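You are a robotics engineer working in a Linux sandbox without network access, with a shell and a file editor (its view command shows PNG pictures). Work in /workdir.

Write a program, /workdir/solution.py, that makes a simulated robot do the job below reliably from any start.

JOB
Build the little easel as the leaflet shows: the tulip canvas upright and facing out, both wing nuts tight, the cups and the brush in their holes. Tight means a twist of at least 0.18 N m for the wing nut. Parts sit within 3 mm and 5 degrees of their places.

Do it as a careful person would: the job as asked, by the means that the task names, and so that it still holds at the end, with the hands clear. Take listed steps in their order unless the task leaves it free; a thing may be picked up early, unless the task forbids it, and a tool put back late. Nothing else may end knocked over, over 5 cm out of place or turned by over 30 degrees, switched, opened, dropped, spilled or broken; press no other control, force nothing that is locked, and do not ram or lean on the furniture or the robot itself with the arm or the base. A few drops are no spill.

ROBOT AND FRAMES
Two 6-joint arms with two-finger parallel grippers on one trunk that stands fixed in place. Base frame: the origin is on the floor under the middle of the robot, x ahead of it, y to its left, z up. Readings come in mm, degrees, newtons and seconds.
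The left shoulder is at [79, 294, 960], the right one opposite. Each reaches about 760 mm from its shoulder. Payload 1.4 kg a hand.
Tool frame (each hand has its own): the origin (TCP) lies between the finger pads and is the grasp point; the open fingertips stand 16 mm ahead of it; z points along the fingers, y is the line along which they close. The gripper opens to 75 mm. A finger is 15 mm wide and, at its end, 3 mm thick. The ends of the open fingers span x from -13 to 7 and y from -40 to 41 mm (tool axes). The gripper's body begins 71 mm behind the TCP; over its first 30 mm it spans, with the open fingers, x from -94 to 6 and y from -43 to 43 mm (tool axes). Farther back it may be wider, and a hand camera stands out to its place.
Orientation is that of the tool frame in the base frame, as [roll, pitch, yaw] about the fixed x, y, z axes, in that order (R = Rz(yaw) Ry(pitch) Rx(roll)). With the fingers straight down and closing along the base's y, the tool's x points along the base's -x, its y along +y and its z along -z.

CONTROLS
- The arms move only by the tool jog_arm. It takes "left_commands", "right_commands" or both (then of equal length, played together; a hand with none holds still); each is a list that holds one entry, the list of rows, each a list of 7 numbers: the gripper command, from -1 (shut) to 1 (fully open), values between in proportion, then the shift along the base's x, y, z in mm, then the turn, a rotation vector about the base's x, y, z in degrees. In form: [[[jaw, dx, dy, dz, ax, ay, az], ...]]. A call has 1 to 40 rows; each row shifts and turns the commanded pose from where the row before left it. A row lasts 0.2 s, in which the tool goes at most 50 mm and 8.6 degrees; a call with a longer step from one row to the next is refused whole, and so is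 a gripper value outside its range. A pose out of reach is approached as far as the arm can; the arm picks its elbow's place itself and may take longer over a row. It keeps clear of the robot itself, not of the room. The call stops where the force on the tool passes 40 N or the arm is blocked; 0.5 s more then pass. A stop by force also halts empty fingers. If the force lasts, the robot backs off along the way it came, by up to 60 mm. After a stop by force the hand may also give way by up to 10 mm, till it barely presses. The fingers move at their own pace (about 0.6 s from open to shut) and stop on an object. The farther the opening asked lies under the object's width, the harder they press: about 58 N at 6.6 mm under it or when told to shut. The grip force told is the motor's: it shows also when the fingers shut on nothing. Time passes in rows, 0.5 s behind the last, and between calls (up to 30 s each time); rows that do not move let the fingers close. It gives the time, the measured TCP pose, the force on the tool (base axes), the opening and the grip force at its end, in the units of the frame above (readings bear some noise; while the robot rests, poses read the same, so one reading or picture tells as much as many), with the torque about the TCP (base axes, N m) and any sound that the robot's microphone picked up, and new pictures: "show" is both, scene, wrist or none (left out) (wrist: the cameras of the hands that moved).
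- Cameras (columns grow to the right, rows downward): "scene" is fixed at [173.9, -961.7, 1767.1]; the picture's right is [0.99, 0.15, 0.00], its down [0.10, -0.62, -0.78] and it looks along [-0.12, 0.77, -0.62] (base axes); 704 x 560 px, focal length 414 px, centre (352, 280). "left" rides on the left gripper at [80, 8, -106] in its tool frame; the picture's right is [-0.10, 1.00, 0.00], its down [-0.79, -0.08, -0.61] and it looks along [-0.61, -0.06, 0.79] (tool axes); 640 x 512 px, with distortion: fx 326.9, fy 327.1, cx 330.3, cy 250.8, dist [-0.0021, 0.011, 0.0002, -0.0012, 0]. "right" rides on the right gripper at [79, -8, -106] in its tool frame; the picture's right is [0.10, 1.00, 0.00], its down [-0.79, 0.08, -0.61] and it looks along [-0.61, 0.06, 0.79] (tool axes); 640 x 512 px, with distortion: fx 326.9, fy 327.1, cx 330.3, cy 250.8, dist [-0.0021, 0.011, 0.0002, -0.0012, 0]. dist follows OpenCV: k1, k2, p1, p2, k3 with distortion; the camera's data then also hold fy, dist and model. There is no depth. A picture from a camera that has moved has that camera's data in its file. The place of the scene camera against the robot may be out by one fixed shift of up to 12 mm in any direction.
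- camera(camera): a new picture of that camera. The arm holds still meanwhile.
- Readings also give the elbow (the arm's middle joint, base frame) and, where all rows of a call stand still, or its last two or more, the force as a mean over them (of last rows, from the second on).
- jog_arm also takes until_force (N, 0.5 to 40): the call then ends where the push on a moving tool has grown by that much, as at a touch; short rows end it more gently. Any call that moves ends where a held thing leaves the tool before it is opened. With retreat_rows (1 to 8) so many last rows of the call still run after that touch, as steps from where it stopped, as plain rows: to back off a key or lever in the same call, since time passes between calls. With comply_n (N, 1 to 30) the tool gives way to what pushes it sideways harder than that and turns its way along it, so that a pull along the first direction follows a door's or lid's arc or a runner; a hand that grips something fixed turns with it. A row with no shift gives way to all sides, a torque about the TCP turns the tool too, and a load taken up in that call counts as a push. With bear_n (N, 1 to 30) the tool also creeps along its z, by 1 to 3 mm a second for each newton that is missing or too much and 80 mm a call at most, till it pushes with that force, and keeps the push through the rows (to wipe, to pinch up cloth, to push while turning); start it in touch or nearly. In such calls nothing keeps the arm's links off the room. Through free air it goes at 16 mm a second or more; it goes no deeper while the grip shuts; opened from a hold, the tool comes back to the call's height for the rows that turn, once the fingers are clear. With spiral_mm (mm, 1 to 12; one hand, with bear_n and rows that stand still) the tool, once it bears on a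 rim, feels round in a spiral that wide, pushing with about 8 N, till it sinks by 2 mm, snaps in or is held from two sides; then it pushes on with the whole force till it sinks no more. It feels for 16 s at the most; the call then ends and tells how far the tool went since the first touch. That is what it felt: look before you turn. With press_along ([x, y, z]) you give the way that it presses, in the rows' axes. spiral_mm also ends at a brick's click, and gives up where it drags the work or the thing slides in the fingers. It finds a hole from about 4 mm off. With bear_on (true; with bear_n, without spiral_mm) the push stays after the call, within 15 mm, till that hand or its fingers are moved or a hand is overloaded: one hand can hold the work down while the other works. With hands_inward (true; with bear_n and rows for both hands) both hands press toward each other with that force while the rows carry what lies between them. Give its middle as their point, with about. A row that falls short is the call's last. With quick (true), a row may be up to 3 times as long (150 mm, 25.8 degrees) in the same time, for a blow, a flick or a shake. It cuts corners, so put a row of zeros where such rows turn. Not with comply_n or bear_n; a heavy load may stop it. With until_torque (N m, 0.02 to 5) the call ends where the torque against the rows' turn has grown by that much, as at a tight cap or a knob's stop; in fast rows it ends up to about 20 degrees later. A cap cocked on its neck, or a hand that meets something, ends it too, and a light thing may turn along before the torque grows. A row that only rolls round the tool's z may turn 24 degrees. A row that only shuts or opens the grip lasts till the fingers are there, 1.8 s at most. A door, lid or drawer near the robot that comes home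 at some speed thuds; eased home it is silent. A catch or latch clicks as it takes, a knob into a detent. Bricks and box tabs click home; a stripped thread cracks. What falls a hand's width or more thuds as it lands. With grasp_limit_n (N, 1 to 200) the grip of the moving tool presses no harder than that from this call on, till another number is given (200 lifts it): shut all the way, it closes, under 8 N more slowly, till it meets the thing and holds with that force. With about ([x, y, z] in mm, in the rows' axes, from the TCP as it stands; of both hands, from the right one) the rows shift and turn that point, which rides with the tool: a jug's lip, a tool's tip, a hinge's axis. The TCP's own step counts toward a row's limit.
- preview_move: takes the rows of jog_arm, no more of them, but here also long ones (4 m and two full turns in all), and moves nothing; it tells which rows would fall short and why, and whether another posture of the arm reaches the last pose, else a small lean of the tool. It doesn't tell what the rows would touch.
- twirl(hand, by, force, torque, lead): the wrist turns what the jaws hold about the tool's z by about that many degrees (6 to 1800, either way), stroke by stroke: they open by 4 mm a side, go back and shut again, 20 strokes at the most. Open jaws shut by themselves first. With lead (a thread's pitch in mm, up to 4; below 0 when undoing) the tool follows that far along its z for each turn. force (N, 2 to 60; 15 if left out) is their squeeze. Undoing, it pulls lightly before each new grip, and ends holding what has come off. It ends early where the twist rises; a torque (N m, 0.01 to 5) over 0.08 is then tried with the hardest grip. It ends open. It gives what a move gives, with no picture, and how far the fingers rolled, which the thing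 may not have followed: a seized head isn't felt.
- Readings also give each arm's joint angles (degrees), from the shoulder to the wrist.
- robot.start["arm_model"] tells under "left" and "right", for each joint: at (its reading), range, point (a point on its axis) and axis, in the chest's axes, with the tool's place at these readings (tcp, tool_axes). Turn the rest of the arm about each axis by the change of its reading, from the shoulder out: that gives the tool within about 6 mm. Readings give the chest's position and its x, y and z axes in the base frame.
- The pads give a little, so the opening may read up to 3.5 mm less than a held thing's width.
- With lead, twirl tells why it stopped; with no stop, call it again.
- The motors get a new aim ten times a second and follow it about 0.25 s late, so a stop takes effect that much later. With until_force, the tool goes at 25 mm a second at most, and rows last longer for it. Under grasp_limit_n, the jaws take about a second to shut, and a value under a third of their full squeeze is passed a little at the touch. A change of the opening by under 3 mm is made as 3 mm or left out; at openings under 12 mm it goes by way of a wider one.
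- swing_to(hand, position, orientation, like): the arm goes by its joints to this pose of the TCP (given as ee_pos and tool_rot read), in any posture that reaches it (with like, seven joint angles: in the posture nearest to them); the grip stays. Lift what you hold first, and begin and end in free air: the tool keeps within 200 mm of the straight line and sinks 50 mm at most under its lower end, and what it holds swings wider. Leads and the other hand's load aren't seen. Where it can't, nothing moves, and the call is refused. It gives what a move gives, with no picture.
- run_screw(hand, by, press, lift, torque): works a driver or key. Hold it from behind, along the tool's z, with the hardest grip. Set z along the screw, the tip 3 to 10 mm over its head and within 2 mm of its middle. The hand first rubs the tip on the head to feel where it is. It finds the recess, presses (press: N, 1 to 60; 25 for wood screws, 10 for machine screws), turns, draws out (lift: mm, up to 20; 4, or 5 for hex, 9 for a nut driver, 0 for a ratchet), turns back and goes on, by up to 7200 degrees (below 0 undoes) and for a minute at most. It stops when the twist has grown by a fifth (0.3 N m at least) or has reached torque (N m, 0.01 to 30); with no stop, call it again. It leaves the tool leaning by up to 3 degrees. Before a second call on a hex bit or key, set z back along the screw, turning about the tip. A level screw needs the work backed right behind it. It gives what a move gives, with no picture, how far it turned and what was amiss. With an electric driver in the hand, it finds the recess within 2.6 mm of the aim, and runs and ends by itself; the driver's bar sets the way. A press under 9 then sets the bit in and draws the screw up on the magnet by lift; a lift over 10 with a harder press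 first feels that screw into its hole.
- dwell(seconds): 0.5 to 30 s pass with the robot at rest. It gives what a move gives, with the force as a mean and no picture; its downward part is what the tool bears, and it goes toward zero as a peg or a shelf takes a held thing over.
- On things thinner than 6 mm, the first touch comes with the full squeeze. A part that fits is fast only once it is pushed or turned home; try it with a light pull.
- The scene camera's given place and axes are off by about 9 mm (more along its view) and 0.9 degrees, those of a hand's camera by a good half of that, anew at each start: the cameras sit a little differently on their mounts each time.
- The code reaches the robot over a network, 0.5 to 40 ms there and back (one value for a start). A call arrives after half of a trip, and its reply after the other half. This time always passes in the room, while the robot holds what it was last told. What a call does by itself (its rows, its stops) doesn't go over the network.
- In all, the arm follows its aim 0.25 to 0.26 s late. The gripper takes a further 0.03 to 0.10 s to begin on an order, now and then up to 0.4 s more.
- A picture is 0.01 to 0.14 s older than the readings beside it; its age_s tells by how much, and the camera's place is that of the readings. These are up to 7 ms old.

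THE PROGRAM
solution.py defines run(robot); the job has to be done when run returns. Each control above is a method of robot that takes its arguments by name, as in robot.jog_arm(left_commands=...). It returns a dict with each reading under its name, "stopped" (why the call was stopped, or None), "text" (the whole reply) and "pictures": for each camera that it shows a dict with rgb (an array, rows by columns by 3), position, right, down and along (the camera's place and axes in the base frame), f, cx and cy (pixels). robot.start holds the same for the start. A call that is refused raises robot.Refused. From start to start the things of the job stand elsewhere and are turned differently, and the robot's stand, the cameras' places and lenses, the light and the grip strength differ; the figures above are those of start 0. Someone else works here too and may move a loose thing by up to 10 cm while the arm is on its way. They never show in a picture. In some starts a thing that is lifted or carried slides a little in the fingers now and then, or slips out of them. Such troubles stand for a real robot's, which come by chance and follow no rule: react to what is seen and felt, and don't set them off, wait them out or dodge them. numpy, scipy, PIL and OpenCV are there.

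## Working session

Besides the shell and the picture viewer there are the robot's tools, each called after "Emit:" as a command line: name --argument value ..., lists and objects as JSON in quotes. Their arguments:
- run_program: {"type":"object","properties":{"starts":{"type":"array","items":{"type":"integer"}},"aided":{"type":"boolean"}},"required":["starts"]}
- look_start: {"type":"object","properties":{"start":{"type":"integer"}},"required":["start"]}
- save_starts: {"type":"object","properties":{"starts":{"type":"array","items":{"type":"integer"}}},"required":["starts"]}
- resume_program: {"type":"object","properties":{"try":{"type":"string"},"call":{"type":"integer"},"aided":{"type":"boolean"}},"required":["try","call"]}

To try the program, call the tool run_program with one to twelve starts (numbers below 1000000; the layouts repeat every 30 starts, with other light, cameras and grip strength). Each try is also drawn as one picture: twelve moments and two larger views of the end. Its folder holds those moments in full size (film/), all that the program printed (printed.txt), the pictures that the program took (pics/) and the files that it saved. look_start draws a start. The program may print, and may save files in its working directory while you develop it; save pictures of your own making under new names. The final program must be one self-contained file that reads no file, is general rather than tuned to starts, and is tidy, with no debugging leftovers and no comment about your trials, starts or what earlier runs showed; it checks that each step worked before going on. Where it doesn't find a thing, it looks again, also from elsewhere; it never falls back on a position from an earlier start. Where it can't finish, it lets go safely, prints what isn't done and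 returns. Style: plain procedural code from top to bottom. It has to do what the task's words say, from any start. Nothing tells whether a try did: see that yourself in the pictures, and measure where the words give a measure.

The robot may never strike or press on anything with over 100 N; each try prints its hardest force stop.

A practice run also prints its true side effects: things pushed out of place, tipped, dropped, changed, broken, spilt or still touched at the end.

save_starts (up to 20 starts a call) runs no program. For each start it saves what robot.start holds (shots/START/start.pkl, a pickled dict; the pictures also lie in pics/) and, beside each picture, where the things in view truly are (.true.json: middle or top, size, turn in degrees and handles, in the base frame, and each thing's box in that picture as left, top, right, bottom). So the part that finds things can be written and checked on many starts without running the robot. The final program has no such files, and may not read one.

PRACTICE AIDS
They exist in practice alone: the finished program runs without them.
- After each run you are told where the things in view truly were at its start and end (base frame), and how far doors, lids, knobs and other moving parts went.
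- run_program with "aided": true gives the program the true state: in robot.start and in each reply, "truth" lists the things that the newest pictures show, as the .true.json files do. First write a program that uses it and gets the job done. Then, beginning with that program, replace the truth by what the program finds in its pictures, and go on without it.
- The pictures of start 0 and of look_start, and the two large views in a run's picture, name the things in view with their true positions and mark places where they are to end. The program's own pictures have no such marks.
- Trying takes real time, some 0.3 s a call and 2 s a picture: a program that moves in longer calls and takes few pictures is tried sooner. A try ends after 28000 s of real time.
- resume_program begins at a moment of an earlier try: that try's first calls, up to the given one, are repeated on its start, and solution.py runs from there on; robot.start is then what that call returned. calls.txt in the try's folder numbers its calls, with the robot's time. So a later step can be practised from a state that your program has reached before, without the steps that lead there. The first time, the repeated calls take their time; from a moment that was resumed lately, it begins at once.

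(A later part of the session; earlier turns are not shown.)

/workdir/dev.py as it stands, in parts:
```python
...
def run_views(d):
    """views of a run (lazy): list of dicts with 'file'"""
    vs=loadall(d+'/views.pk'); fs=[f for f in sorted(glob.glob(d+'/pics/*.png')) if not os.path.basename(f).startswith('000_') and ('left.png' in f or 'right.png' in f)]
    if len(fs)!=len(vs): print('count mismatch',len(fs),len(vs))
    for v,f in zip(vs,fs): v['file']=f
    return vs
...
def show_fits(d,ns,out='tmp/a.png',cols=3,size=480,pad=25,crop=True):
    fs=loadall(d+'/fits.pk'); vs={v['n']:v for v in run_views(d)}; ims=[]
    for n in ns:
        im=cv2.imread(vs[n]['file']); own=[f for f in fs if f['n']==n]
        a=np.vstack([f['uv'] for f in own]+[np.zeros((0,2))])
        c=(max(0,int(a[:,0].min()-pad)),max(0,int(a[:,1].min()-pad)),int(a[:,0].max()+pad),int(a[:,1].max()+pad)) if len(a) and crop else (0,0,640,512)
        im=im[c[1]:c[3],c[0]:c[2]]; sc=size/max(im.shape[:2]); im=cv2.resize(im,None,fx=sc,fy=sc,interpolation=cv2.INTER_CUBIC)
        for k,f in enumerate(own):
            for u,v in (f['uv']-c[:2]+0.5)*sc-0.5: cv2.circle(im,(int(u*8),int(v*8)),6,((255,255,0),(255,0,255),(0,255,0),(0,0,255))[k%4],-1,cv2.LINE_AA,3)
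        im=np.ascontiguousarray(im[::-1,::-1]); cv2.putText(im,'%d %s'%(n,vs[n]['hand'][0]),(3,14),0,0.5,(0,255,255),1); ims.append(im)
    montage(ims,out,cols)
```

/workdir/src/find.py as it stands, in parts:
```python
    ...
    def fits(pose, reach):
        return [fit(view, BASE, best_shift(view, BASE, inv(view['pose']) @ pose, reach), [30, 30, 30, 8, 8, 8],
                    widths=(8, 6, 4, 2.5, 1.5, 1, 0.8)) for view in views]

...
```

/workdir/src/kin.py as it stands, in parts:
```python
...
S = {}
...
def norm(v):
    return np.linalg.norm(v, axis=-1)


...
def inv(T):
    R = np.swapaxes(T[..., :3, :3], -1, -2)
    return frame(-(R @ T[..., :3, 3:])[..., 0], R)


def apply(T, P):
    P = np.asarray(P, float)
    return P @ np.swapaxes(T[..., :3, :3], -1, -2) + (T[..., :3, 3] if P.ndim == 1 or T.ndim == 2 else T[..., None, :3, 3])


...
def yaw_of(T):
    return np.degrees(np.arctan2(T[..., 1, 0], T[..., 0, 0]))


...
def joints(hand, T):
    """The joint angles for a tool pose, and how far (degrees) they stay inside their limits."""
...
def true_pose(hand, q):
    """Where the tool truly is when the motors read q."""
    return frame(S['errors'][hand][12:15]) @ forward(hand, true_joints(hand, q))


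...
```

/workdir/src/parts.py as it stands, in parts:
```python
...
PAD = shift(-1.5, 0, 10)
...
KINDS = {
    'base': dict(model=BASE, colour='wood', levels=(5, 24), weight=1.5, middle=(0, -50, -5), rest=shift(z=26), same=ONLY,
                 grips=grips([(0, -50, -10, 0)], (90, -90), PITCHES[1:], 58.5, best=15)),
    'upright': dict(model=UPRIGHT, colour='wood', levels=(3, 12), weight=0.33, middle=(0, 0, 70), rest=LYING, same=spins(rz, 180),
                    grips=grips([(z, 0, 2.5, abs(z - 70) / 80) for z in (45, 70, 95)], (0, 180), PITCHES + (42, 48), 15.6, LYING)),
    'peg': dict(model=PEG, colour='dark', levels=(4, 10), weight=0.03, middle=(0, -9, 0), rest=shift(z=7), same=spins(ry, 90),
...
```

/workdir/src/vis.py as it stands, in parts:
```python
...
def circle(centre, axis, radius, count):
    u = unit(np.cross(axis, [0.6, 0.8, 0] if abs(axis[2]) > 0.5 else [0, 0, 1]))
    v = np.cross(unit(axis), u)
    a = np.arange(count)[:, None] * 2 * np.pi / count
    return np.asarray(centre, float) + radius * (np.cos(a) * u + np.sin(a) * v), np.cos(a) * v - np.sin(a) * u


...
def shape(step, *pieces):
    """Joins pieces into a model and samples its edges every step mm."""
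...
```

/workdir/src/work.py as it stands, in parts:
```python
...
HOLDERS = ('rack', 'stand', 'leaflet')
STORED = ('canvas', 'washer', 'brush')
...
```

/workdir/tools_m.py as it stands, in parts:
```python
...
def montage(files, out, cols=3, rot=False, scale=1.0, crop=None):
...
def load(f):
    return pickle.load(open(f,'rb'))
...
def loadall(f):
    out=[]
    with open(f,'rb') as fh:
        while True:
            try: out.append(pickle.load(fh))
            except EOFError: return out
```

```bash
cd /workdir && sed -n 70,90p dev.py; cat > tmp/w1.py <<'E'
exec(open('/workdir/dev.py').read())
for s,ns in ((0,(425,455)),(2,(603,604,674)),(12,(449,463)),(21,(452,466))):
    d=f'runs/039_start{s}'
    cs=loadall(d+'/calls.pk')
    st=sorted(glob.glob(d+'/state_*.pk'),key=lambda f:int(f.split('_')[-1][:-3]))
    S0=pickle.load(open(st[3],'rb'))[0]; S.update(S0)
    R=S['things']['rack']['pose']
    for c in cs:
        if 'grasp_limit_n' in c['options'] and c['n']>ns[0]-12:
            h=c['hand']; T=true_pose(h,joints(h,c['aims'][-1])[0]); L=inv(R)@T
            print(s,c['n'],h,'open',c['now'][h+'_opening'],'pad in rack',apply(L,PAD[:3,3]),'close axis',L[:3,1],'z',L[:3,2])
E
python tmp/w1.py; grep -n -A12 "FIT washer" runs/039_start12/log.txt runs/039_start21/log.txt runs/039_start8/log.txt runs/039_start2/log.txt -h | grep "FIT\|gripped\|fit washer\|settle\|held" | cut -c1-150
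```

```text
        c=(max(0,int(a[:,0].min()-pad)),max(0,int(a[:,1].min()-pad)),int(a[:,0].max()+pad),int(a[:,1].max()+pad)) if len(a) and crop else (0,0,640,512)
        im=im[c[1]:c[3],c[0]:c[2]]; sc=size/max(im.shape[:2]); im=cv2.resize(im,None,fx=sc,fy=sc,interpolation=cv2.INTER_CUBIC)
        for k,f in enumerate(own):
            for u,v in (f['uv']-c[:2]+0.5)*sc-0.5: cv2.circle(im,(int(u*8),int(v*8)),6,((255,255,0),(255,0,255),(0,255,0),(0,0,255))[k%4],-1,cv2.LINE_AA,3)
        im=np.ascontiguousarray(im[::-1,::-1]); cv2.putText(im,'%d %s'%(n,vs[n]['hand'][0]),(3,14),0,0.5,(0,255,255),1); ims.append(im)
    montage(ims,out,cols)
0 425 right open 17.2 pad in rack [   2.16 -102.85   21.69] close axis [-0.34  0.94  0.  ] z [ 0.58  0.21 -0.79]
0 455 right open 0.0 pad in rack [  3.93 -58.1   22.08] close axis [-0.64  0.77  0.  ] z [ 0.47  0.4  -0.79]
2 603 right open 17.4 pad in rack [  0.06 -97.43  25.05] close axis [0.34 0.94 0.01] z [ 0.58 -0.2  -0.79]
2 674 right open 15.3 pad in rack [  0.38 -52.21  23.78] close axis [-0.65  0.76  0.01] z [ 0.46  0.41 -0.79]
12 449 right open 0.0 pad in rack [  1.02 -98.6   16.16] close axis [-0.64  0.77  0.  ] z [ 0.47  0.4  -0.79]
12 461 right open 17.3 pad in rack [  1.43 -52.52  16.98] close axis [0. 1. 0.] z [ 0.61 -0.   -0.79]
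21 452 right open 14.5 pad in rack [ -0.53 -98.73  22.95] close axis [ 0.64  0.77 -0.  ] z [ 0.47 -0.39 -0.79]
21 465 right open 17.2 pad in rack [ -0.74 -52.98  22.51] close axis [-0.64  0.77  0.01] z [ 0.47  0.4  -0.79]
1324:[439] === FIT washer 2 right 3.32
1325-[442]   fit washer 2 n 91 sup 0.92 [ 1.31 -1.61 -1.3  -0.03  0.05 -0.  ]
1326-[446]   settle [-0.28 -2.57  5.27] [ 0.02 -1.08  2.86] [-0.01 -1.04  1.1 ]
1327-[448]   settle [ 0.18 -2.31  1.9 ] [ 0.39 -0.54  0.98]
1328-[449] gripped washer 2 0.0 44.2 [0.97 1.26 4.21]
1330-[453]   fit washer 2 n 106 sup 0.31 [-9.48 -0.16  0.14  0.01  0.   -0.  ]
1331-[453]   fit washer 2 n 106 sup 0.31 [-0.07  0.05  0.05  0.01  0.   -0.  ]
1332-[453]   fit washer 2 n 0 sup 0.0 [ 2.85  3.08  1.13  0.59 -0.34 -0.55]
1333-[453]   fit washer 2 n 0 sup 0.0 [ 0.36 -0.27 -0.39 -0.09 -0.08 -0.03]
1334-[453]   fit washer 2 n 0 sup 0.0 [ 2.85  3.08  1.13  0.59 -0.34 -0.55]
1335-[453]   fit washer 2 n 0 sup 0.0 [ 0.36 -0.27 -0.39 -0.09 -0.08 -0.03]
1336-[453]   fit washer 2 n 59 sup 0.73 [-1.8   1.92  0.    0.02 -0.   -0.06]
1353:[453] === FIT washer 1 right 3.98
1354-[455]   fit washer 1 n 96 sup 0.92 [ 1.05  0.1  -0.73 -0.    0.06  0.  ]
1355-[459]   settle [-0.44 -2.51  5.01] [-0.34 -1.35  2.61] [-0.64 -0.98  1.72]
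1356-[460]   settle [-0.48 -0.19 -0.48]
1357-[461] gripped washer 1 17.3 57.6 [-0.39 -0.72 -0.68]
1362-[466]   fit held washer 1 n 55 sup 0.8 [-0.06 -0.03  0.16 -0.01  0.29  0.  ]
1365-[466]   fit washer 1 n 46 sup 0.8 [ 4.23  0.03 -2.22 -0.3   0.26  0.04]
1339:[443] === FIT washer 2 right 3.06
1340-[446]   fit washer 2 n 97 sup 0.89 [ 0.57 -0.99 -0.42  0.    0.04  0.  ]
1341-[450]   settle [-0.58 -0.98  2.5 ] [-1.   -0.98 -0.02] [-0.35 -0.95 -0.72]
1342-[451]   settle [-0.04 -0.56  0.35]
1343-[452] gripped washer 2 14.5 49.9 [-1.   -2.22  1.87]
1345-[456]   fit washer 2 n 110 sup 0.19 [ 1.66 -2.96  0.07  0.    0.   -0.01]
1346-[456]   fit washer 2 n 112 sup 0.31 [ 7.86 -0.05  0.05 -0.    0.01  0.  ]
1347-[456]   fit washer 2 n 81 sup 0.98 [-0.07  0.39  0.05 -0.01 -0.   -0.01]
1348-[456]   fit washer 2 n 81 sup 0.98 [-0.    0.    0.06 -0.01 -0.   -0.01]
1349-[456]   fit washer 2 n 81 sup 0.98 [-0.07  0.39  0.05 -0.01 -0.   -0.01]
1350-[456]   fit washer 2 n 81 sup 0.98 [ 0.    0.    0.06 -0.01 -0.   -0.01]
1351-[456]   fit washer 2 n 46 sup 0.63 [ 1.75 -0.19  0.03 -0.   -0.    0.01]
1368:[456] === FIT washer 1 right 3.34
1369-[458]   fit washer 1 n 97 sup 0.97 [ 1.94 -1.19 -0.69  0.    0.01 -0.01]
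1370-[462]   settle [ 0.76 -2.07  0.98] [-0.25 -1.36  0.38] [-0.26 -0.44  0.28]
1371-[464]   settle [ 0.19 -0.45  1.57] [-0.31  0.17  0.37]
1372-[465] gripped washer 1 17.2 50.5 [0.43 1.33 0.94]
1377-[470]   fit held washer 1 n 55 sup 0.55 [-0.09 -0.07  0.03 -0.01  0.11  0.  ]
1380-[470]   fit washer 1 n 24 sup 0.29 [-1.09 -0.04  0.6   0.04 -0.06 -0.02]
2405:[859] === FIT washer 2 right 2.84
2406-[862]   fit washer 2 n 90 sup 0.86 [-1.27 -6.5  -0.29  0.01  0.03  0.  ]
2407-[866]   settle [-0.93  0.86 -3.26] [-0.62  0.67 -3.16] [-1.66  1.04 -3.82]
2408-[868]   settle [0.98 0.51 2.11] [-0.46  1.26  0.55]
2409-[869] gripped washer 2 17.4 51.4 [1.01 2.14 1.25]
2414-[874]   fit held washer 2 n 56 sup 0.91 [-0.25 -0.08 -0.11  0.05 -0.05 -0.04]
2417-[874]   fit washer 2 n 35 sup 0.71 [ 0.83  0.23 -0.05 -0.04  0.1  -0.03]
2575:[981] === FIT washer 1 right 3.04
2576-[984]   fit washer 1 n 106 sup 0.22 [ 3.14 -4.68 -0.02 -0.01 -0.    0.  ]
2578-[987]   fit washer 1 n 90 sup 0.4 [ 7.87 -0.04  0.04 -0.01  0.01  0.  ]
2579-[987]   fit washer 1 n 76 sup 0.34 [ 5.04 -5.23  0.25  0.    0.    0.  ]
2580-[987]   fit washer 1 n 62 sup 0.5 [-0.5   2.72 -0.05  0.01  0.01  0.01]
2581-[987]   fit washer 1 n 62 sup 0.52 [-0.36  0.05 -0.04  0.01  0.    0.  ]
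2582-[987]   fit washer 1 n 62 sup 0.5 [-0.53  2.72 -0.05  0.01  0.01  0.01]
2583-[987]   fit washer 1 n 62 sup 0.52 [-0.09  0.03 -0.01  0.01  0.01  0.01]
2584-[987]   fit washer 1 n 46 sup 0.0 [ 0.  0.  0. -0. -0. -0.]
2585-[987]   fit washer 1 n 0 sup 0.0 [ 0.64 -0.57  0.15 -0.15 -0.16  0.06]
2586-[987]   fit washer 1 n 46 sup 0.0 [ 0.  0.  0. -0.  0.  0.]
2587-[987]   fit washer 1 n 0 sup 0.0 [ 0.64 -0.57  0.15 -0.15 -0.16  0.06]
2982:[1001] === FIT washer 1 left 6.57
2983-[1004]   fit washer 1 n 105 sup 0.07 [ 6.48 -5.82  0.9   0.   -0.01 -0.  ]
2985-[1007]   fit washer 1 n 107 sup 0.04 [ 2.76  2.61  0.06 -0.    0.    0.  ]
2986-[1007]   fit washer 1 n 106 sup 0.04 [ 5.15 -0.56  0.22 -0.    0.    0.  ]
2987-[1007]   fit washer 1 n 22 sup 0.73 [-2.66 -1.17 -0.07 -0.   -0.    0.  ]
2988-[1007]   fit washer 1 n 24 sup 0.75 [ 1.89 -0.62  0.11 -0.   -0.    0.  ]
2989-[1007]   fit washer 1 n 22 sup 0.73 [-2.66 -1.17 -0.07 -0.   -0.    0.  ]
2990-[1007]   fit washer 1 n 24 sup 0.75 [ 1.89 -0.62  0.11 -0.   -0.    0.  ]
2991-[1007]   fit washer 1 n 50 sup 0.03 [ 0.24  1.5   0.01  0.   -0.   -0.  ]
2992-[1007]   fit washer 1 n 0 sup 0.0 [-0.19 -0.47 -0.26 -0.08  0.07 -0.06]
2993-[1007]   fit washer 1 n 50 sup 0.03 [ 0.24  1.5   0.01  0.   -0.   -0.  ]
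2994-[1007]   fit washer 1 n 0 sup 0.0 [-0.19 -0.47 -0.26 -0.08  0.07 -0.06]
1499:[593] === FIT washer 2 right 3.27
1501-[596]   fit washer 2 n 97 sup 0.87 [ 1.52 -0.69 -0.41  0.    0.04  0.  ]
1502-[600]   settle [-1.04 -1.98 -0.76] [ 0.12 -1.69 -1.38] [ 0.75 -0.85 -1.1 ]
1503-[602]   settle [ 0.78 -0.14  0.72] [ 0.58 -0.43  0.61]
1504-[603] gripped washer 2 17.4 54.0 [ 0.19 -0.43 -0.09]
1510-[609]   fit held washer 2 n 54 sup 0.8 [-0.02  0.   -0.13 -0.01 -0.32  0.01]
1587:[664] === FIT washer 1 right 3.03
1588-[667]   fit washer 1 n 97 sup 0.92 [ 1.42 -1.13 -0.69  0.01  0.02 -0.01]
1589-[671]   settle [ 0.98 -2.72  1.2 ] [-0.28 -1.85 -0.91] [-0.56 -1.23 -0.6 ]
1590-[673]   settle [-1.39 -0.41 -0.16] [-0.29  0.2   0.94]
1591-[674] gripped washer 1 15.3 54.4 [-0.25  2.1   1.99]
1593-[678]   fit washer 1 n 111 sup 0.29 [-8.29 -1.03  0.15 -0.01  0.    0.01]
1594-[678]   fit washer 1 n 111 sup 0.3 [-0.05 -0.05  0.08 -0.    0.01  0.01]
1595-[678]   fit washer 1 n 67 sup 0.42 [ 6.15  1.98  0.18 -0.    0.01 -0.02]
1596-[678]   fit washer 1 n 67 sup 0.38 [ 0.51 -0.2   0.16 -0.    0.   -0.02]
1597-[678]   fit washer 1 n 68 sup 0.41 [ 6.15  2.02  0.22 -0.    0.01 -0.02]
1598-[678]   fit washer 1 n 66 sup 0.39 [ 0.5  -0.27  0.12 -0.    0.   -0.02]
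1599-[678]   fit washer 1 n 0 sup 0.0 [ 3.33 -1.86  2.49 -0.55 -0.76  0.17]
```

```bash
cd /workdir && sed -n 1353,1440p runs/039_start12/log.txt | grep -v "fit base" | cut -c1-170; echo; sed -n 1368,1420p runs/039_start21/log.txt | grep -v "fit base" | cut -c1-170; python - <<'E'
exec(open('/workdir/dev.py').read())
show_fits('runs/039_start12',[465,466,469,470,473,474],'tmp/a.png',3,420)
show_fits('runs/039_start21',[469,470,473,474,477,478],'tmp/b.png',3,420)
E
```

```text
[453] === FIT washer 1 right 3.98
[455]   fit washer 1 n 96 sup 0.92 [ 1.05  0.1  -0.73 -0.    0.06  0.  ]
[459]   settle [-0.44 -2.51  5.01] [-0.34 -1.35  2.61] [-0.64 -0.98  1.72]
[460]   settle [-0.48 -0.19 -0.48]
[461] gripped washer 1 17.3 57.6 [-0.39 -0.72 -0.68]
[462] lifted [-1.48 -0.49 -4.45  0.08  0.61 -0.22]
[464] watch 36 [0.8  1.02] [ 291.5    99.91 1056.89]
[466]   fit held washer 1 n 55 sup 0.8 [-0.06 -0.03  0.16 -0.01  0.29  0.  ]
[466]   fit mate n 83 sup 0.81 [-1.98  2.05  0.41  0.02  0.06 -0.78]
[466]   fit mate n 143 sup 0.82 [-1.24 -0.79 -0.13 -0.02 -0.07 -0.37]
[466]   fit washer 1 n 46 sup 0.8 [ 4.23  0.03 -2.22 -0.3   0.26  0.04]
[466] line_up [ 1.94  2.69 -2.15 -0.1   0.49  0.59  1.12  0.02 -0.44 -0.02  0.23  0.  ] [0.5  0.6  0.38 0.55 0.69 0.48]
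[466] leans [14.49 28.69 18.76  2.37] [3.12 2.49 2.49 1.71] [0, 1, 2, 3]
[468]   settle [-2.61 -2.43 -2.63] [-0.91 -0.68 -0.2 ]
[470]   fit held washer 1 n 55 sup 0.84 [-0.07 -0.04  0.16 -0.01  0.26  0.01]
[470]   fit mate n 83 sup 0.82 [-0.64  3.51  0.89 -0.04  0.04 -1.05]
[470]   fit mate n 143 sup 0.8 [-1.68 -0.87 -0.22 -0.02 -0.04 -0.36]
[470]   fit washer 1 n 62 sup 0.63 [ 4.79  1.   -1.94 -0.41  0.16  0.13]
[470] line_up [ 3.21  4.8  -2.44 -0.29  0.43  0.79  1.4   0.04 -0.54 -0.02  0.16  0.  ] [0.45 0.53 0.32 0.56 0.69 0.48]
[473]   settle [-0.34 -1.2   6.01] [ 0.55 -0.91  2.61] [ 0.36 -0.33  2.59]
[474] entered? 0 -1.09 [ 2.4  -0.88  2.82]
[476]   settle [-0.34 -0.37 -0.99]
[478]   fit held washer 1 n 55 sup 0.83 [-0.02 -0.03  0.02 -0.   -0.07  0.  ]
[478]   fit mate n 82 sup 0.71 [-2.21  2.6   1.14  0.11 -0.02 -0.65]
[478]   fit mate n 143 sup 0.85 [-1.8  -1.1  -0.19 -0.03 -0.01 -0.22]
[478]   fit washer 1 n 52 sup 0.79 [ 4.71  0.59 -1.61 -0.33  0.16  0.05]
[478] line_up [ 1.83  2.77 -2.74  0.06  0.45  0.49  1.3   0.01 -0.41 -0.03 -0.2   0.  ] [0.45 0.53 0.34 0.56 0.7  0.49]
[481]   settle [ 0.82 -0.62 -3.66] [-0.62  0.03 -3.33] [-0.75 -0.24 -1.63]
[482] entered? 1 -9.16 [-1.3  -1.84 -5.27]
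[485]   fit held washer 1 n 48 sup 0.74 [ 0.08  0.03 -0.02 -0.01 -0.16  0.01]
[485]   fit mate n 52 sup 0.94 [-0.87  3.43  0.54  0.01 -0.02 -0.41]
[485]   fit mate n 122 sup 0.85 [-1.55 -1.1   0.04 -0.06 -0.11 -0.17]
[485]   fit washer 1 n 63 sup 0.25 [ 5.1   2.63 -1.37 -0.46  0.01  0.26]
[485] line_up [-0.93  3.43 -0.7   0.04  0.04  0.3  -0.06  0.03 -0.04  0.01 -0.15  0.  ] [1.76 0.55 0.65 0.57 0.75 0.49]
[485] home? True [-1.15 -5.16  4.3 ] 1.0
[488]   settle [ 0.29 -1.01  4.37] [ 0.38 -0.62  1.81]
[490]   fit held washer 1 n 55 sup 0.83 [ 0.01 -0.02 -0.02 -0.01 -0.15  0.01]
[490]   fit mate n 82 sup 0.9 [-2.33  2.31  0.29  0.11  0.1  -0.35]
[490]   fit mate n 143 sup 0.84 [-1.4  -0.84 -0.15 -0.02 -0.14 -0.07]
[490]   fit washer 1 n 43 sup 0.74 [ 4.38  0.53 -1.85 -0.32  0.31  0.11]
[490] line_up [ 1.56  2.36 -1.86  0.05  0.61  0.26  1.17  0.04 -0.4  -0.03 -0.2   0.  ] [0.48 0.53 0.33 0.55 0.69 0.47]
[492]   settle [ 0.38 -0.53 -5.22] [0.19 0.43 0.83]
[493] entered? 2 -0.31 [-0.54  0.89  3.58]
[496]   settle [-0.39  0.48  2.9 ] [-0.29  0.01  2.64]
[498]   fit held washer 1 n 55 sup 0.85 [-0.   -0.03  0.   -0.   -0.14  0.  ]
[498]   fit mate n 83 sup 0.8 [-1.47  2.39  0.6  -0.03  0.03 -0.55]
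[498]   fit mate n 143 sup 0.82 [-1.8  -0.82  0.03 -0.01 -0.1  -0.15]
[498]   fit washer 1 n 51 sup 0.76 [ 4.22  0.43 -1.93 -0.37  0.25  0.08]
[498] line_up [ 2.04  3.11 -2.   -0.26  0.35  0.39  1.1   0.03 -0.39 -0.03 -0.17  0.  ] [0.46 0.54 0.34 0.55 0.69 0.48]
[501]   settle [-0.63 -0.64 -1.79] [ 1.03 -0.89  3.36] [-0.92  0.55  0.5 ]
[502] entered? 3 -9.0 [-1.58 -1.61 -5.1 ]
[505]   fit held washer 1 n 45 sup 0.76 [ 0.02 -0.02 -0.1   0.02 -0.31 -0.01]
[505]   fit mate n 49 sup 0.91 [-3.1   2.31  0.9  -0.02 -0.   -0.02]
[505]   fit mate n 120 sup 0.88 [-2.47 -0.37  0.12 -0.04 -0.13  0.11]
[505]   fit washer 1 n 26 sup 0.65 [-0.52 -1.69  0.17  0.05 -0.03 -0.25]
[505] line_up [-2.91  1.63 -0.99 -0.04  0.08 -0.04 -0.21 -0.06  0.18 -0.02 -0.32 -0.  ] [0.48 0.53 0.39 0.57 0.75 0.49]
[505] home? True [-0.21 -4.32  4.33] 1.0
[507]   settle [0.22 0.4  2.61]
[509]   fit held washer 1 n 55 sup 0.85 [-0.02 -0.02 -0.16  0.01 -0.45 -0.01]
[509]   fit mate n 83 sup 0.74 [-1.97  2.18  0.53 -0.02  0.01 -0.2 ]
[509]   fit mate n 143 sup 0.81 [-1.95 -0.67 -0.09 -0.01 -0.02 -0.05]
[509]   fit washer 1 n 52 sup 0.75 [ 5.62  0.64 -2.07 -0.21  0.43  0.06]
[509] line_up [ 2.23  2.49 -2.2  -0.17  0.5   0.14  1.55  0.04 -0.38 -0.02 -0.54  0.  ] [0.48 0.54 0.34 0.56 0.69 0.47]
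[512]   settle [ 0.8   0.91 -0.53] [ 0.16  1.02 -2.4 ] [-0.07  0.18 -1.55]
[513] entered? 4 -8.27 [-1.91 -3.67 -4.37]
[516]   fit held washer 1 n 47 sup 0.76 [ 0.05  0.05 -0.12  0.   -0.26 -0.  ]
[516]   fit mate n 51 sup 0.92 [-1.52  3.13  1.31 -0.02 -0.04 -0.03]
[516]   fit mate n 124 sup 0.84 [-1.26 -0.61  0.15 -0.04 -0.17  0.06]
[516]   fit washer 1 n 34 sup 0.56 [ 0.52 -1.6  -0.1   0.03  0.06 -0.24]
[516] line_up [-1.13  2.7  -1.53 -0.03  0.1  -0.03  0.04  0.01  0.09 -0.   -0.3   0.  ] [0.47 0.53 0.37 0.57 0.74 0.5 ]

[456] === FIT washer 1 right 3.34
[458]   fit washer 1 n 97 sup 0.97 [ 1.94 -1.19 -0.69  0.    0.01 -0.01]
[462]   settle [ 0.76 -2.07  0.98] [-0.25 -1.36  0.38] [-0.26 -0.44  0.28]
[464]   settle [ 0.19 -0.45  1.57] [-0.31  0.17  0.37]
[465] gripped washer 1 17.2 50.5 [0.43 1.33 0.94]
[466] lifted [-3.3   1.78 -4.57  0.14  0.33  0.26]
[468] watch 32 [0.74 0.91] [ 302.74   41.83 1058.37]
[470]   fit held washer 1 n 55 sup 0.55 [-0.09 -0.07  0.03 -0.01  0.11  0.  ]
[470]   fit mate n 89 sup 0.81 [-1.64  2.01  0.4  -0.03  0.02 -0.28]
[470]   fit mate n 141 sup 0.81 [-1.76  2.3   0.56  0.07 -0.02 -0.91]
[470]   fit washer 1 n 24 sup 0.29 [-1.09 -0.04  0.6   0.04 -0.06 -0.02]
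[470] line_up [-1.18  1.99 -0.68 -0.02  0.12  0.21  0.07 -0.07  0.03  0.01  0.1   0.  ] [1.71 0.62 0.84 0.55 0.76 0.48]
[470] leans [19.65 35.5  27.17  8.96] [1.36 2.52 2.51 1.85] [1, 2, 3, 0]
[472]   settle [-1.58 -2.06 -0.33] [-0.29 -1.67 -0.45]
[474]   fit held washer 1 n 54 sup 0.8 [-1.79 -0.06 -0.96 -0.    0.28 -0.  ]
[474]   fit mate n 88 sup 0.82 [-1.43  2.14  0.65 -0.07  0.02 -0.25]
[474]   fit mate n 139 sup 0.78 [-2.31  2.48  0.54  0.07 -0.01 -0.89]
[474]   fit washer 1 n 44 sup 0.8 [ 4.88  0.59 -1.86 -0.22  0.27  0.01]
[474] line_up [ 2.26  2.53 -2.29 -0.19  0.36  0.15  2.16 -0.04  1.36 -0.03  0.14  0.  ] [0.44 0.53 0.34 0.53 0.71 0.48]
[477]   settle [-0.83  0.83 -2.89] [-1.57  0.42 -2.99] [-0.82 -0.73 -0.85]
[478] entered? 0 -8.4 [-0.42 -2.14 -5.03]
[481] slid in the hand 0.35 0.71 [-2.13 -0.22 -0.35 -0.    1.23 -0.02]
[481]   fit held washer 1 n 49 sup 0.73 [-0.11 -0.15  0.14 -0.03 -0.03  0.01]
[481]   fit mate n 58 sup 0.9 [-1.28  2.82  1.16 -0.08 -0.   -0.53]
[481]   fit mate n 118 sup 0.85 [-2.39  2.83  0.61  0.04 -0.19 -0.84]
[481]   fit washer 1 n 21 sup 0.76 [-2.28 -0.07  0.85 -0.   -0.   -0.03]
[481] line_up [-1.68  3.07 -1.16 -0.11  0.01  0.39 -1.17 -0.16  0.41  0.02  0.11  0.01] [0.48 0.57 0.38 0.83 1.07 0.85]
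[481] home? True [ 0.1  -6.17  4.73] 1.0
[484]   settle [ 0.47 -1.59 -1.04] [ 0.29 -0.8  -1.05]
[486]   fit held washer 1 n 55 sup 0.82 [-0.09 -0.05 -0.14 -0.02 -0.22  0.02]
[486]   fit mate n 88 sup 0.83 [-2.37  2.09  0.99 -0.12  0.01 -0.61]
[486]   fit mate n 137 sup 0.83 [-2.59  2.82  0.73  0.06 -0.01 -0.82]
[486]   fit washer 1 n 43 sup 0.84 [ 4.38  0.39 -1.57 -0.11  0.36  0.03]
[486] line_up [ 1.35  2.8  -2.36 -0.28  0.43  0.44  1.27 -0.02 -0.26  0.02 -0.28  0.  ] [0.43 0.53 0.32 0.53 0.7  0.48]
[488]   settle [1.11 0.19 1.48] [-0.2   0.64 -0.74]
[489] entered? 1 -8.87 [-1.19 -1.65 -5.5 ]
[492]   fit held washer 1 n 48 sup 0.78 [-0.05 -0.09 -0.04 -0.   -0.14  0.  ]
[492]   fit mate n 58 sup 0.87 [-2.18  2.95  0.63  0.08 -0.01 -0.51]
[492]   fit mate n 117 sup 0.84 [-2.78  2.16  0.62  0.01 -0.12 -0.86]
[492]   fit washer 1 n 18 sup 0.89 [-1.93 -0.06  0.73  0.03 -0.15 -0.03]
[492] line_up [-3.    2.57 -0.53  0.2   0.02  0.37 -0.49 -0.09  0.25  0.   -0.11 -0.  ] [0.47 0.53 0.37 0.55 0.75 0.5 ]
[492] home? True [-0.51 -6.3   4.65] 1.0
[495]   settle [0.65 1.55 5.17] [0.37 1.4  1.87]Traceback (most recent call last):
  File "<stdin>", line 2, in <module>
  File "<string>", line 68, in show_fits
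KeyError: 473
```

```bash
cd /workdir && python - <<'E'
exec(open('/workdir/dev.py').read())
def zoom(d,ns,out,name='washer',r=55,cols=4,size=400):
    fs=loadall(d+'/fits.pk'); vs={v['n']:v for v in run_views(d)}; ims=[]
    for n in ns:
        im=cv2.imread(vs[n]['file']); own=[f for f in fs if f['n']==n]
        k=[f for f in own if name in f['name'] and len(f['uv'])]
        if not k: continue
        c=k[-1]['uv'].mean(0); rr=max(r,np.ptp(k[-1]['uv'],axis=0).max()*1.1); c0=np.maximum(c-rr,0).astype(int)
        im=im[c0[1]:int(c[1]+rr),c0[0]:int(c[0]+rr)]; sc=size/max(im.shape[:2]); im=cv2.resize(im,None,fx=sc,fy=sc,interpolation=cv2.INTER_CUBIC)
        for j,f in enumerate(own):
            for u,v in (f['uv']-c0+0.5)*sc-0.5: cv2.circle(im,(int(u*8),int(v*8)),8,((255,255,0),(255,0,255),(0,255,0),(0,0,255))[j%4],-1,cv2.LINE_AA,3)
        im=np.ascontiguousarray(im[::-1,::-1]); cv2.putText(im,'%d %s'%(n,vs[n]['hand'][0]),(3,14),0,0.5,(0,255,255),1); ims.append(im)
    montage(ims,out,cols)
import inspect
open('dev.py','a').write('''
def zoom(d,ns,out,name='washer',r=55,cols=4,size=400,dots=True):
    fs=loadall(d+'/fits.pk'); vs={v['n']:v for v in run_views(d)}; ims=[]
    for n in ns:
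        if n not in vs: continue
        im=cv2.imread(vs[n]['file']); own=[f for f in fs if f['n']==n]
        k=[f for f in own if name in f['name'] and len(f['uv'])]
        if not k: continue
        c=k[-1]['uv'].mean(0); rr=max(r,np.ptp(k[-1]['uv'],axis=0).max()*1.1); c0=np.maximum(c-rr,0).astype(int)
        im=im[c0[1]:int(c[1]+rr),c0[0]:int(c[0]+rr)]; sc=size/max(im.shape[:2]); im=cv2.resize(im,None,fx=sc,fy=sc,interpolation=cv2.INTER_CUBIC)
        for j,f in enumerate(own*dots):
            for u,v in (f['uv']-c0+0.5)*sc-0.5: cv2.circle(im,(int(u*8),int(v*8)),8,((255,255,0),(255,0,255),(0,255,0),(0,0,255))[j%4],-1,cv2.LINE_AA,3)
        im=np.ascontiguousarray(im[::-1,::-1]); cv2.putText(im,'%d %s'%(n,vs[n]['hand'][0]),(3,14),0,0.5,(0,255,255),1); ims.append(im)
    montage(ims,out,cols)
''')
zoom('runs/039_start12',[465,466,469,470,477,478,484,485],'tmp/a.png',r=35)
E
```

```text
(no output)
```

View /workdir/tmp/a.png

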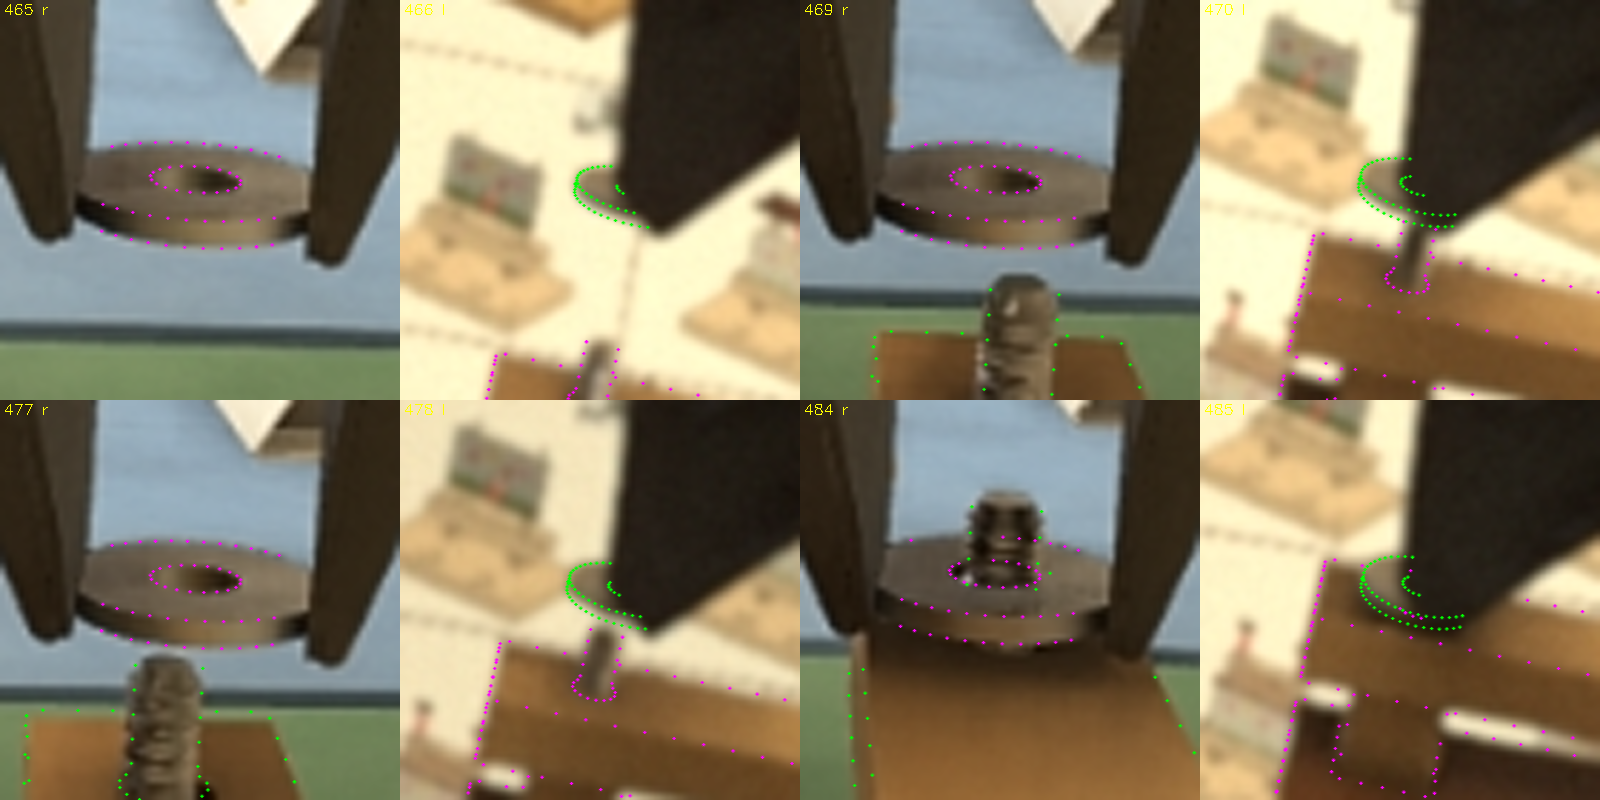

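```bash
cd /workdir && grep -A8 "MOVE crossbar" runs/039_start8/log.txt | grep "dragged\|settle\|MOVE" | head -24 | cut -c1-170; grep "dragged" runs/039_start8/log.txt | tail -5;  grep "dragged\|locate cross" runs/039_start8/log.txt | tail -30 | cut -c1-100 | grep locate | tail -4; sed -n 920,926p runs/039_start5/log.txt; python - <<'E'
exec(open('/workdir/dev.py').read())
d='runs/039_start8'
last=None
for v in loadall(d+'/views.pk'):
    if v['n']>515 and v['n']<865:
        for t in v['truth'] or []:
            if t['name'] in('easel crossbar',):
                k=(tuple(t['centre']),t['yaw'])
                if k!=last: print(v['n'],k); last=k
last={}
for v in loadall(d+'/views.pk'):
    k=sorted(tuple(t['centre']) for t in v['truth'] or [] if t['name']=='washer')
    for c in k:
        if c not in last: print(v['n'],'washer',c); last[c]=1
d='runs/039_start5'; last={}
for v in loadall(d+'/views.pk'):
    k=sorted((tuple(t['centre']),t['yaw']) for t in v['truth'] or [] if t['name']=='easel upright')
    for c in k:
        if c not in last: print(v['n'],'upright',c); last[c]=1
E
```

```text
[522] === MOVE crossbar right 17.96 0.0 [-145.55 -122.13    0.  ]
[529]   settle [ 1.69 -0.08  2.54] [ 2.13 -0.26  2.42] [-0.74 -0.55 -1.68]
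[530] dragged [-145.55 -122.13    0.  ] [-147.02 -104.82   -0.      0.      0.      0.  ]
[533] === MOVE crossbar right 16.79 0.0 [-178.54  -64.98    0.  ]
[539]   settle [ 1.77 -2.96  1.8 ] [ 0.01 -2.16 -0.76] [-0.87  0.48 -4.14]
[540] dragged [-178.54  -64.98    0.  ] [-190.83  -59.88   -0.      0.      0.      0.  ]
[543] === MOVE crossbar right 16.86 0.0 [-178.54  -64.98    0.  ]
[549]   settle [ 0.68 -2.4   3.41] [ 0.57 -1.81  2.22] [-0.24 -0.57 -0.59]
[550] dragged [-178.54  -64.98    0.  ] [-185.56  -58.99   -0.      0.      0.      0.  ]
[555] === MOVE crossbar right 16.8 0.0 [-178.54  -64.98    0.  ]
[561]   settle [-0.65 -1.52  1.49] [-0.31 -1.7   1.37] [ 0.01 -0.62  1.77]
[562] dragged [-178.54  -64.98    0.  ] [-183.69  -58.87   -0.      0.      0.      0.  ]
[565] === MOVE crossbar right 16.82 0.0 [-178.54  -64.98    0.  ]
[571]   settle [-1.15 -1.93  0.88] [ 0.86 -0.79  1.84] [1.47 0.38 1.27]
[572] dragged [-178.54  -64.98    0.  ] [-188.35  -57.17   -0.      0.      0.      0.  ]
[575] === MOVE crossbar right 16.79 0.0 [-178.54  -64.98    0.  ]
[581]   settle [ 0.53 -2.18  1.7 ] [ 0.91 -1.58  1.86] [ 0.39 -0.74  0.8 ]
[582] dragged [-178.54  -64.98    0.  ] [-184.9  -52.9   -0.     0.     0.     0. ]
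[585] === MOVE crossbar right 16.76 0.0 [-178.54  -64.98    0.  ]
[589]   settle [-0.96  0.59  0.79]
[590] dragged [-178.54  -64.98    0.  ] [-185.22  -60.68   -0.      0.      0.      0.  ]
[593] === MOVE crossbar right 16.72 0.0 [-178.54  -64.98    0.  ]
[599]   settle [-0.57 -1.27  1.33] [ 0.02 -2.07  0.73] [0.03 0.3  0.14]
[600] dragged [-178.54  -64.98    0.  ] [-182.12  -55.7    -0.      0.      0.      0.  ]
[787] dragged [-178.54  -64.98    0.  ] [-188.25  -57.24   -0.      0.      0.      0.  ]
[797] dragged [-178.54  -64.98    0.  ] [-186.86  -56.13   -0.      0.      0.      0.  ]
[807] dragged [-178.54  -64.98    0.  ] [-188.88  -55.45   -0.      0.      0.      0.  ]
[816] dragged [-178.54  -64.98    0.  ] [-185.95  -56.56   -0.      0.      0.      0.  ]
[826] dragged [-178.54  -64.98    0.  ] [-178.86  -64.67   -0.     -0.      0.      0.  ]
[800] locate crossbar [0.94 1.23] [0.94 1.23] [0.94 1.14] [0.94 1.14]
[810] locate crossbar [0.93 0.46] [0.93 0.46] [0.1 0.6] [0.02 0.47]
[819] locate crossbar [0.95 0.89] [0.95 0.89] [0.95 0.64] [0.95 0.64]
[829] locate crossbar [0.74 1.51] [0.74 1.51] [0.74 0.6 ] [0.51 1.23]
[101] === MOVE upright 2 left 16.14 0.0 [-6.95 39.39  0.  ]
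[104]   fit upright 2 n 201 sup 0.74 [ 2.1   4.02  1.79  0.11 -0.01 -0.07]
[107]   settle [-0.51 -0.83  1.75] [0.01 0.25 1.14]
[108] dragged [-6.95 39.39  0.  ] [-7.52 36.26  0.   -0.    0.    0.  ]
[111]   fit upright 2 n 260 sup 0.7 [  3.16 -11.7    1.01   0.27   0.31   0.28]
[111]   fit upright 2 n 260 sup 0.7 [ 0.   -0.    1.02  0.27  0.31  0.  ]
[111]   fit upright 2 n 260 sup 0.7 [2.58 1.1  1.01 0.28 0.3  1.47]
522 ((708.0, -353.0, 746.0), 79.0)
843 ((471.0, -84.0, 973.0), 71.0)
846 ((471.0, -83.0, 956.0), 71.0)
859 ((474.0, -84.0, 932.0), 71.0)
4 washer (565.0, -280.0, 757.0)
4 washer (565.0, -235.0, 757.0)
873 washer (490.0, -32.0, 970.0)
877 washer (490.0, -31.0, 952.0)
884 washer (491.0, -32.0, 941.0)
889 washer (493.0, -30.0, 958.0)
896 washer (491.0, -30.0, 956.0)
902 washer (492.0, -32.0, 942.0)
907 washer (495.0, -31.0, 958.0)
916 washer (492.0, -30.0, 956.0)
924 washer (493.0, -34.0, 959.0)
930 washer (492.0, -33.0, 956.0)
937 washer (491.0, -31.0, 941.0)
951 washer (492.0, -31.0, 955.0)
968 washer (491.0, -32.0, 955.0)
975 washer (491.0, -31.0, 942.0)
981 washer (492.0, -31.0, 939.0)
4 upright ((177.0, 420.0, 748.0), 91.0)
4 upright ((294.0, 431.0, 748.0), 92.0)
87 upright ((464.0, 151.0, 894.0), 108.0)
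90 upright ((463.0, 151.0, 873.0), 108.0)
101 upright ((464.0, 151.0, 848.0), 108.0)
111 upright ((173.0, 445.0, 748.0), 91.0)
128 upright ((173.0, 444.0, 748.0), 91.0)
143 upright ((173.0, 443.0, 748.0), 91.0)
159 upright ((172.0, 442.0, 748.0), 91.0)
173 upright ((172.0, 442.0, 748.0), 92.0)
190 upright ((171.0, 442.0, 748.0), 92.0)
218 upright ((175.0, 442.0, 748.0), 94.0)
```

```bash
cd /workdir && for k in $(seq 0 29); do echo -n "$k: "; tail -1 tmp/sim_$k.txt | grep -o "mv([a-z0-9 ]*\( DRAG[^)]*\| a-\?[0-9]*\))" | grep "DRAG\| a-\?[0-9]" | tr '\n' ' '; echo; done; cat > tmp/l1.py <<'E'
exec(open('/workdir/fake.py').read())
for k in range(30):
    th,tb=pickle.load(open(f'layouts/{k}.pk','rb'))
    o=[]
    for n,t in th.items():
        if t['kind'] in HOLDERS+STORED+('base',): continue
        c=apply(t['pose'],KINDS[t['kind']]['middle']); r=min(norm(c[:2]-[60,300*s]) for s in(1,-1))
        if r>600 or c[0]<215: o.append('%s (%.0f,%.0f,%.0f) r%.0f'%(n,c[0],c[1],yaw_of(t['pose']@inv(KINDS[t['kind']]['rest'])),r))
    print(k,'; '.join(o))
E
python tmp/l1.py
```

```text
0: mv(peg 2 r 16 a-16) mv(nut 1 r 16 a-35) 
1: mv(peg 2 r 18 a-25) mv(ledge r 14 a-16) 
2: 
3: mv(crossbar r 11 a8) 
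4: mv(peg 1 l 13 a8) mv(canvas l 12 a3) 
5: mv(upright 2 l 16 DRAG[61. 51.]) 
6: 
7: 
8: mv(crossbar r 18 DRAG[-146. -122.]) mv(canvas l 14 a3) 
9: 
10: mv(nut 2 r 18 DRAG[100. -84.]) mv(nut 1 r 17 DRAG[ 20. -35.]) 
11: mv(upright 2 l 11 a16) 
12: mv(peg 2 r 15 a-16) 
13: mv(peg 2 r 14 a-16) mv(canvas l 13 a3) 
14: mv(peg 2 l 13 a8) 
15: 
16: mv(peg 2 l 12 a8) 
17: mv(upright 2 l 17 DRAG[ 40. -69.]) 
18: mv(peg 1 r 12 a-8) mv(canvas l 19 a10) 
19: 
20: mv(peg 2 l 20 DRAG[ -65. -113.]) mv(peg 2 r 15 a8) mv(ledge r 44 DRAG[-38.  14.]) mv(ledge r 14 a16) 
21: 
22: mv(canvas l 17 a10) 
23: 
24: 
25: mv(canvas l 12 a3) mv(crossbar r 13 a25) 
26: mv(canvas l 18 a10) 
27: 
28: mv(upright 2 l 16 DRAG[61. 51.]) 
29: mv(nut 1 r 12 a-16) mv(canvas l 12 a3) mv(clamp l 43 DRAG[-75. -27.]) mv(clamp l 13 a16) 
0 cup 2 (613,47,-70) r608; peg 2 (610,-38,162) r609
1 
2 cup 2 (668,-77,40) r647
3 
4 peg 1 (632,57,-146) r621
5 upright 2 (160,406,91) r146; cup 1 (183,190,-15) r165
6 
7 peg 2 (203,98,-125) r248
8 crossbar (695,-357,-101) r637
9 nut 2 (613,11,-120) r624
10 nut 1 (181,53,172) r275; nut 2 (181,55,171) r274
11 upright 2 (202,329,96) r145; cup 2 (206,-285,-140) r147; peg 2 (213,191,85) r187
12 cup 1 (215,-311,155) r155; nut 2 (210,47,22) r294
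13 cup 2 (636,-130,-140) r601; peg 2 (624,-10,-18) r634
14 peg 1 (214,-31,-154) r310
15 
16 peg 2 (213,186,-171) r191
17 upright 2 (181,45,92) r283; cup 2 (201,-136,-105) r216
18 
19 
20 ledge (667,-396,77) r614; peg 2 (646,140,158) r607
21 
22 
23 
24 
25 
26 
27 upright 2 (210,465,84) r223
28 upright 2 (178,367,89) r136; crossbar (212,-59,-82) r285; cup 1 (204,-182,-30) r186; peg 1 (181,49,6) r279; peg 2 (203,216,-127) r165
29 clamp (710,353,92) r653; cup 2 (634,46,-165) r628; nut 1 (636,-82,84) r616
```

```bash
cd /workdir && python - <<'E'
exec(open('/workdir/dev.py').read())
d='runs/039_start10'; last={}
for v in loadall(d+'/views.pk'):
    for t in v['truth'] or []:
        if 'nut' in t['name']: last.setdefault(tuple(t['centre']),[]).append(v['n'])
print(last)
E
grep "locate" runs/039_start10/log.txt | cut -c1-140; ls runs | grep start10; grep "things\|locate nut" runs/03[678]_start10/log.txt | cut -c1-700
```

```text
{(194.0, 53.0, 748.0): [14, 16, 18, 22, 25, 27, 29, 31, 33, 35, 37, 39, 41, 43, 46, 68], (170.0, 121.0, 748.0): [16, 18, 37, 39, 43, 46, 61, 68]}
[44] locate leaflet [0.89 0.68] [0.87 0.71] [0.89 0.67] [0.87 0.69]
[44] locate ledge [0.81 1.32] [0.81 1.04] [0.81 1.03] [0.45 1.32]
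[44] locate rack [0.69 1.26] [0.69 0.96] [0.68 0.98] [0.3  1.26]
[44] locate clamp [0.92 1.55] [0.92 1.28] [0.92 1.24] [0.92 1.01]
[44] locate upright 1 [0.76 1.5 ] [0.77 1.33] [0.67 1.54] [0.76 1.18]
[44] locate upright 2 [0.67 1.54] [0.67 1.36] [0.67 1.17] [0.67 1.15]
[44] locate crossbar [0.87 1.24] [0.87 1.24] [0.89 1.06] [0.89 1.06]
[44] locate stand [0.91 1.09] [0.91 1.09] [0.91 0.85] [0.91 0.85]
[44] locate cup 1 [0.81 1.38] [0.81 1.38] [0.81 1.35] [0.81 1.35]
[44] locate cup 2 [0.81 1.35] [0.81 1.35] [0.23 0.66] [0.17 0.57]
[44] locate peg 1 [0.77 1.4 ] [0.74 1.13] [0.75 0.62] [0.4 1.4]
[44] locate peg 2 [0.74 1.13] [0.56 0.77] [0.27 1.13] [0.27 0.77]
[44] locate nut 1 [0.57 0.82] [0.57 0.82] [0.42 0.79] [0.38 0.79]
[44] locate nut 2 [0.57 0.82] [0.57 0.82] [0.42 0.79] [0.38 0.79]
[44] locate nut 1 [0.57 0.82] [0.57 0.82] [0.42 0.79] [0.38 0.79]
[46] locate nut 1
[49] locate nut 1
[52] locate nut 1
[54] locate nut 1
[56] locate nut 1
[58] locate nut 1
[61] locate nut 1 [0.41 0.54] [0.39 0.54]
[63] locate nut 1 [0.41 0.54] [0.39 0.54]
[66] locate nut 1
[68] locate nut 1
[70] locate nut 1
[72] locate nut 1
[75] locate nut 1
036_start10
037_start10
039_start10
runs/036_start10/log.txt:[40] locate nut 1 [0.45 0.63] [0.45 0.58] [0.42 0.56] [0.39 0.63]
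runs/036_start10/log.txt:[40] locate nut 2 [0.45 0.63] [0.45 0.58] [0.42 0.56] [0.39 0.63]
runs/036_start10/log.txt:[40] locate nut 1 [0.45 0.63] [0.45 0.58] [0.42 0.56] [0.39 0.63]
runs/036_start10/log.txt:[42] locate nut 1 [0.45 0.63] [0.44 0.56] [0.42 0.56] [0.39 0.63]
runs/036_start10/log.txt:[44] locate nut 1 [0.45 0.63] [0.45 0.58] [0.42 0.56] [0.39 0.63]
runs/036_start10/log.txt:[47] locate nut 1 [0.45 0.63] [0.45 0.58] [0.42 0.56] [0.39 0.63]
runs/036_start10/log.txt:[49] locate nut 1 [0.45 0.63] [0.45 0.58] [0.42 0.56] [0.39 0.63]
runs/036_start10/log.txt:[51] locate nut 1 [0.45 0.63] [0.45 0.58] [0.42 0.56] [0.39 0.63]
runs/036_start10/log.txt:[54] locate nut 1 [0.45 0.63] [0.45 0.58] [0.42 0.56] [0.39 0.63]
runs/036_start10/log.txt:[56] locate nut 1 [0.45 0.63] [0.45 0.58] [0.39 0.63] [0.37 0.58]
runs/036_start10/log.txt:[59] locate nut 1 [0.45 0.63] [0.45 0.58] [0.39 0.63] [0.37 0.58]
runs/036_start10/log.txt:[61] locate nut 1 [0.45 0.63] [0.45 0.58] [0.42 0.56] [0.39 0.63]
runs/036_start10/log.txt:[64] locate nut 1 [0.45 0.63] [0.45 0.58] [0.42 0.56] [0.39 0.63]
runs/036_start10/log.txt:[67] locate nut 1 [0.45 0.63] [0.45 0.58] [0.42 0.56] [0.39 0.63]
runs/037_start10/log.txt:[44] locate nut 1 [0.62 0.84] [0.62 0.84] [0.36 0.79] [0.4  0.58]
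runs/037_start10/log.txt:[44] locate nut 2 [0.68 0.58] [0.36 0.79] [0.41 0.58] [0.4  0.58]
runs/037_start10/log.txt:[44] things {'base': [461.0, 70.0, -85.0], 'leaflet': [598.0, 89.0, -85.0], 'ledge': [430.0, -342.0, 15.0], 'rack': [455.0, -129.0, 0.0], 'brush': [455.0, -129.0, 0.0], 'washer 1': [455.0, -184.0, 0.0], 'washer 2': [456.0, -229.0, 0.0], 'clamp': [354.0, 351.0, 89.0], 'upright 1': [212.0, 288.0, 85.0], 'upright 2': [294.0, 255.0, 90.0], 'crossbar': [259.0, -130.0, 157.0], 'stand': [464.0, 311.0, 90.0], 'canvas': [464.0, 311.0, -90.0], 'cup 1': [313.0, -221.0, 90.0], 'cup 2': [528.0, -235.0, 90.0], 'peg 1': [328.0, 67.0, -1.0], 'peg 2': [259.0, 62.0, 132.0], 'nut 1': [181.0, 53.0, 172.0], 'nut 2': [181.0, 55.0, 171.0]} [[ 124. -526.]
```

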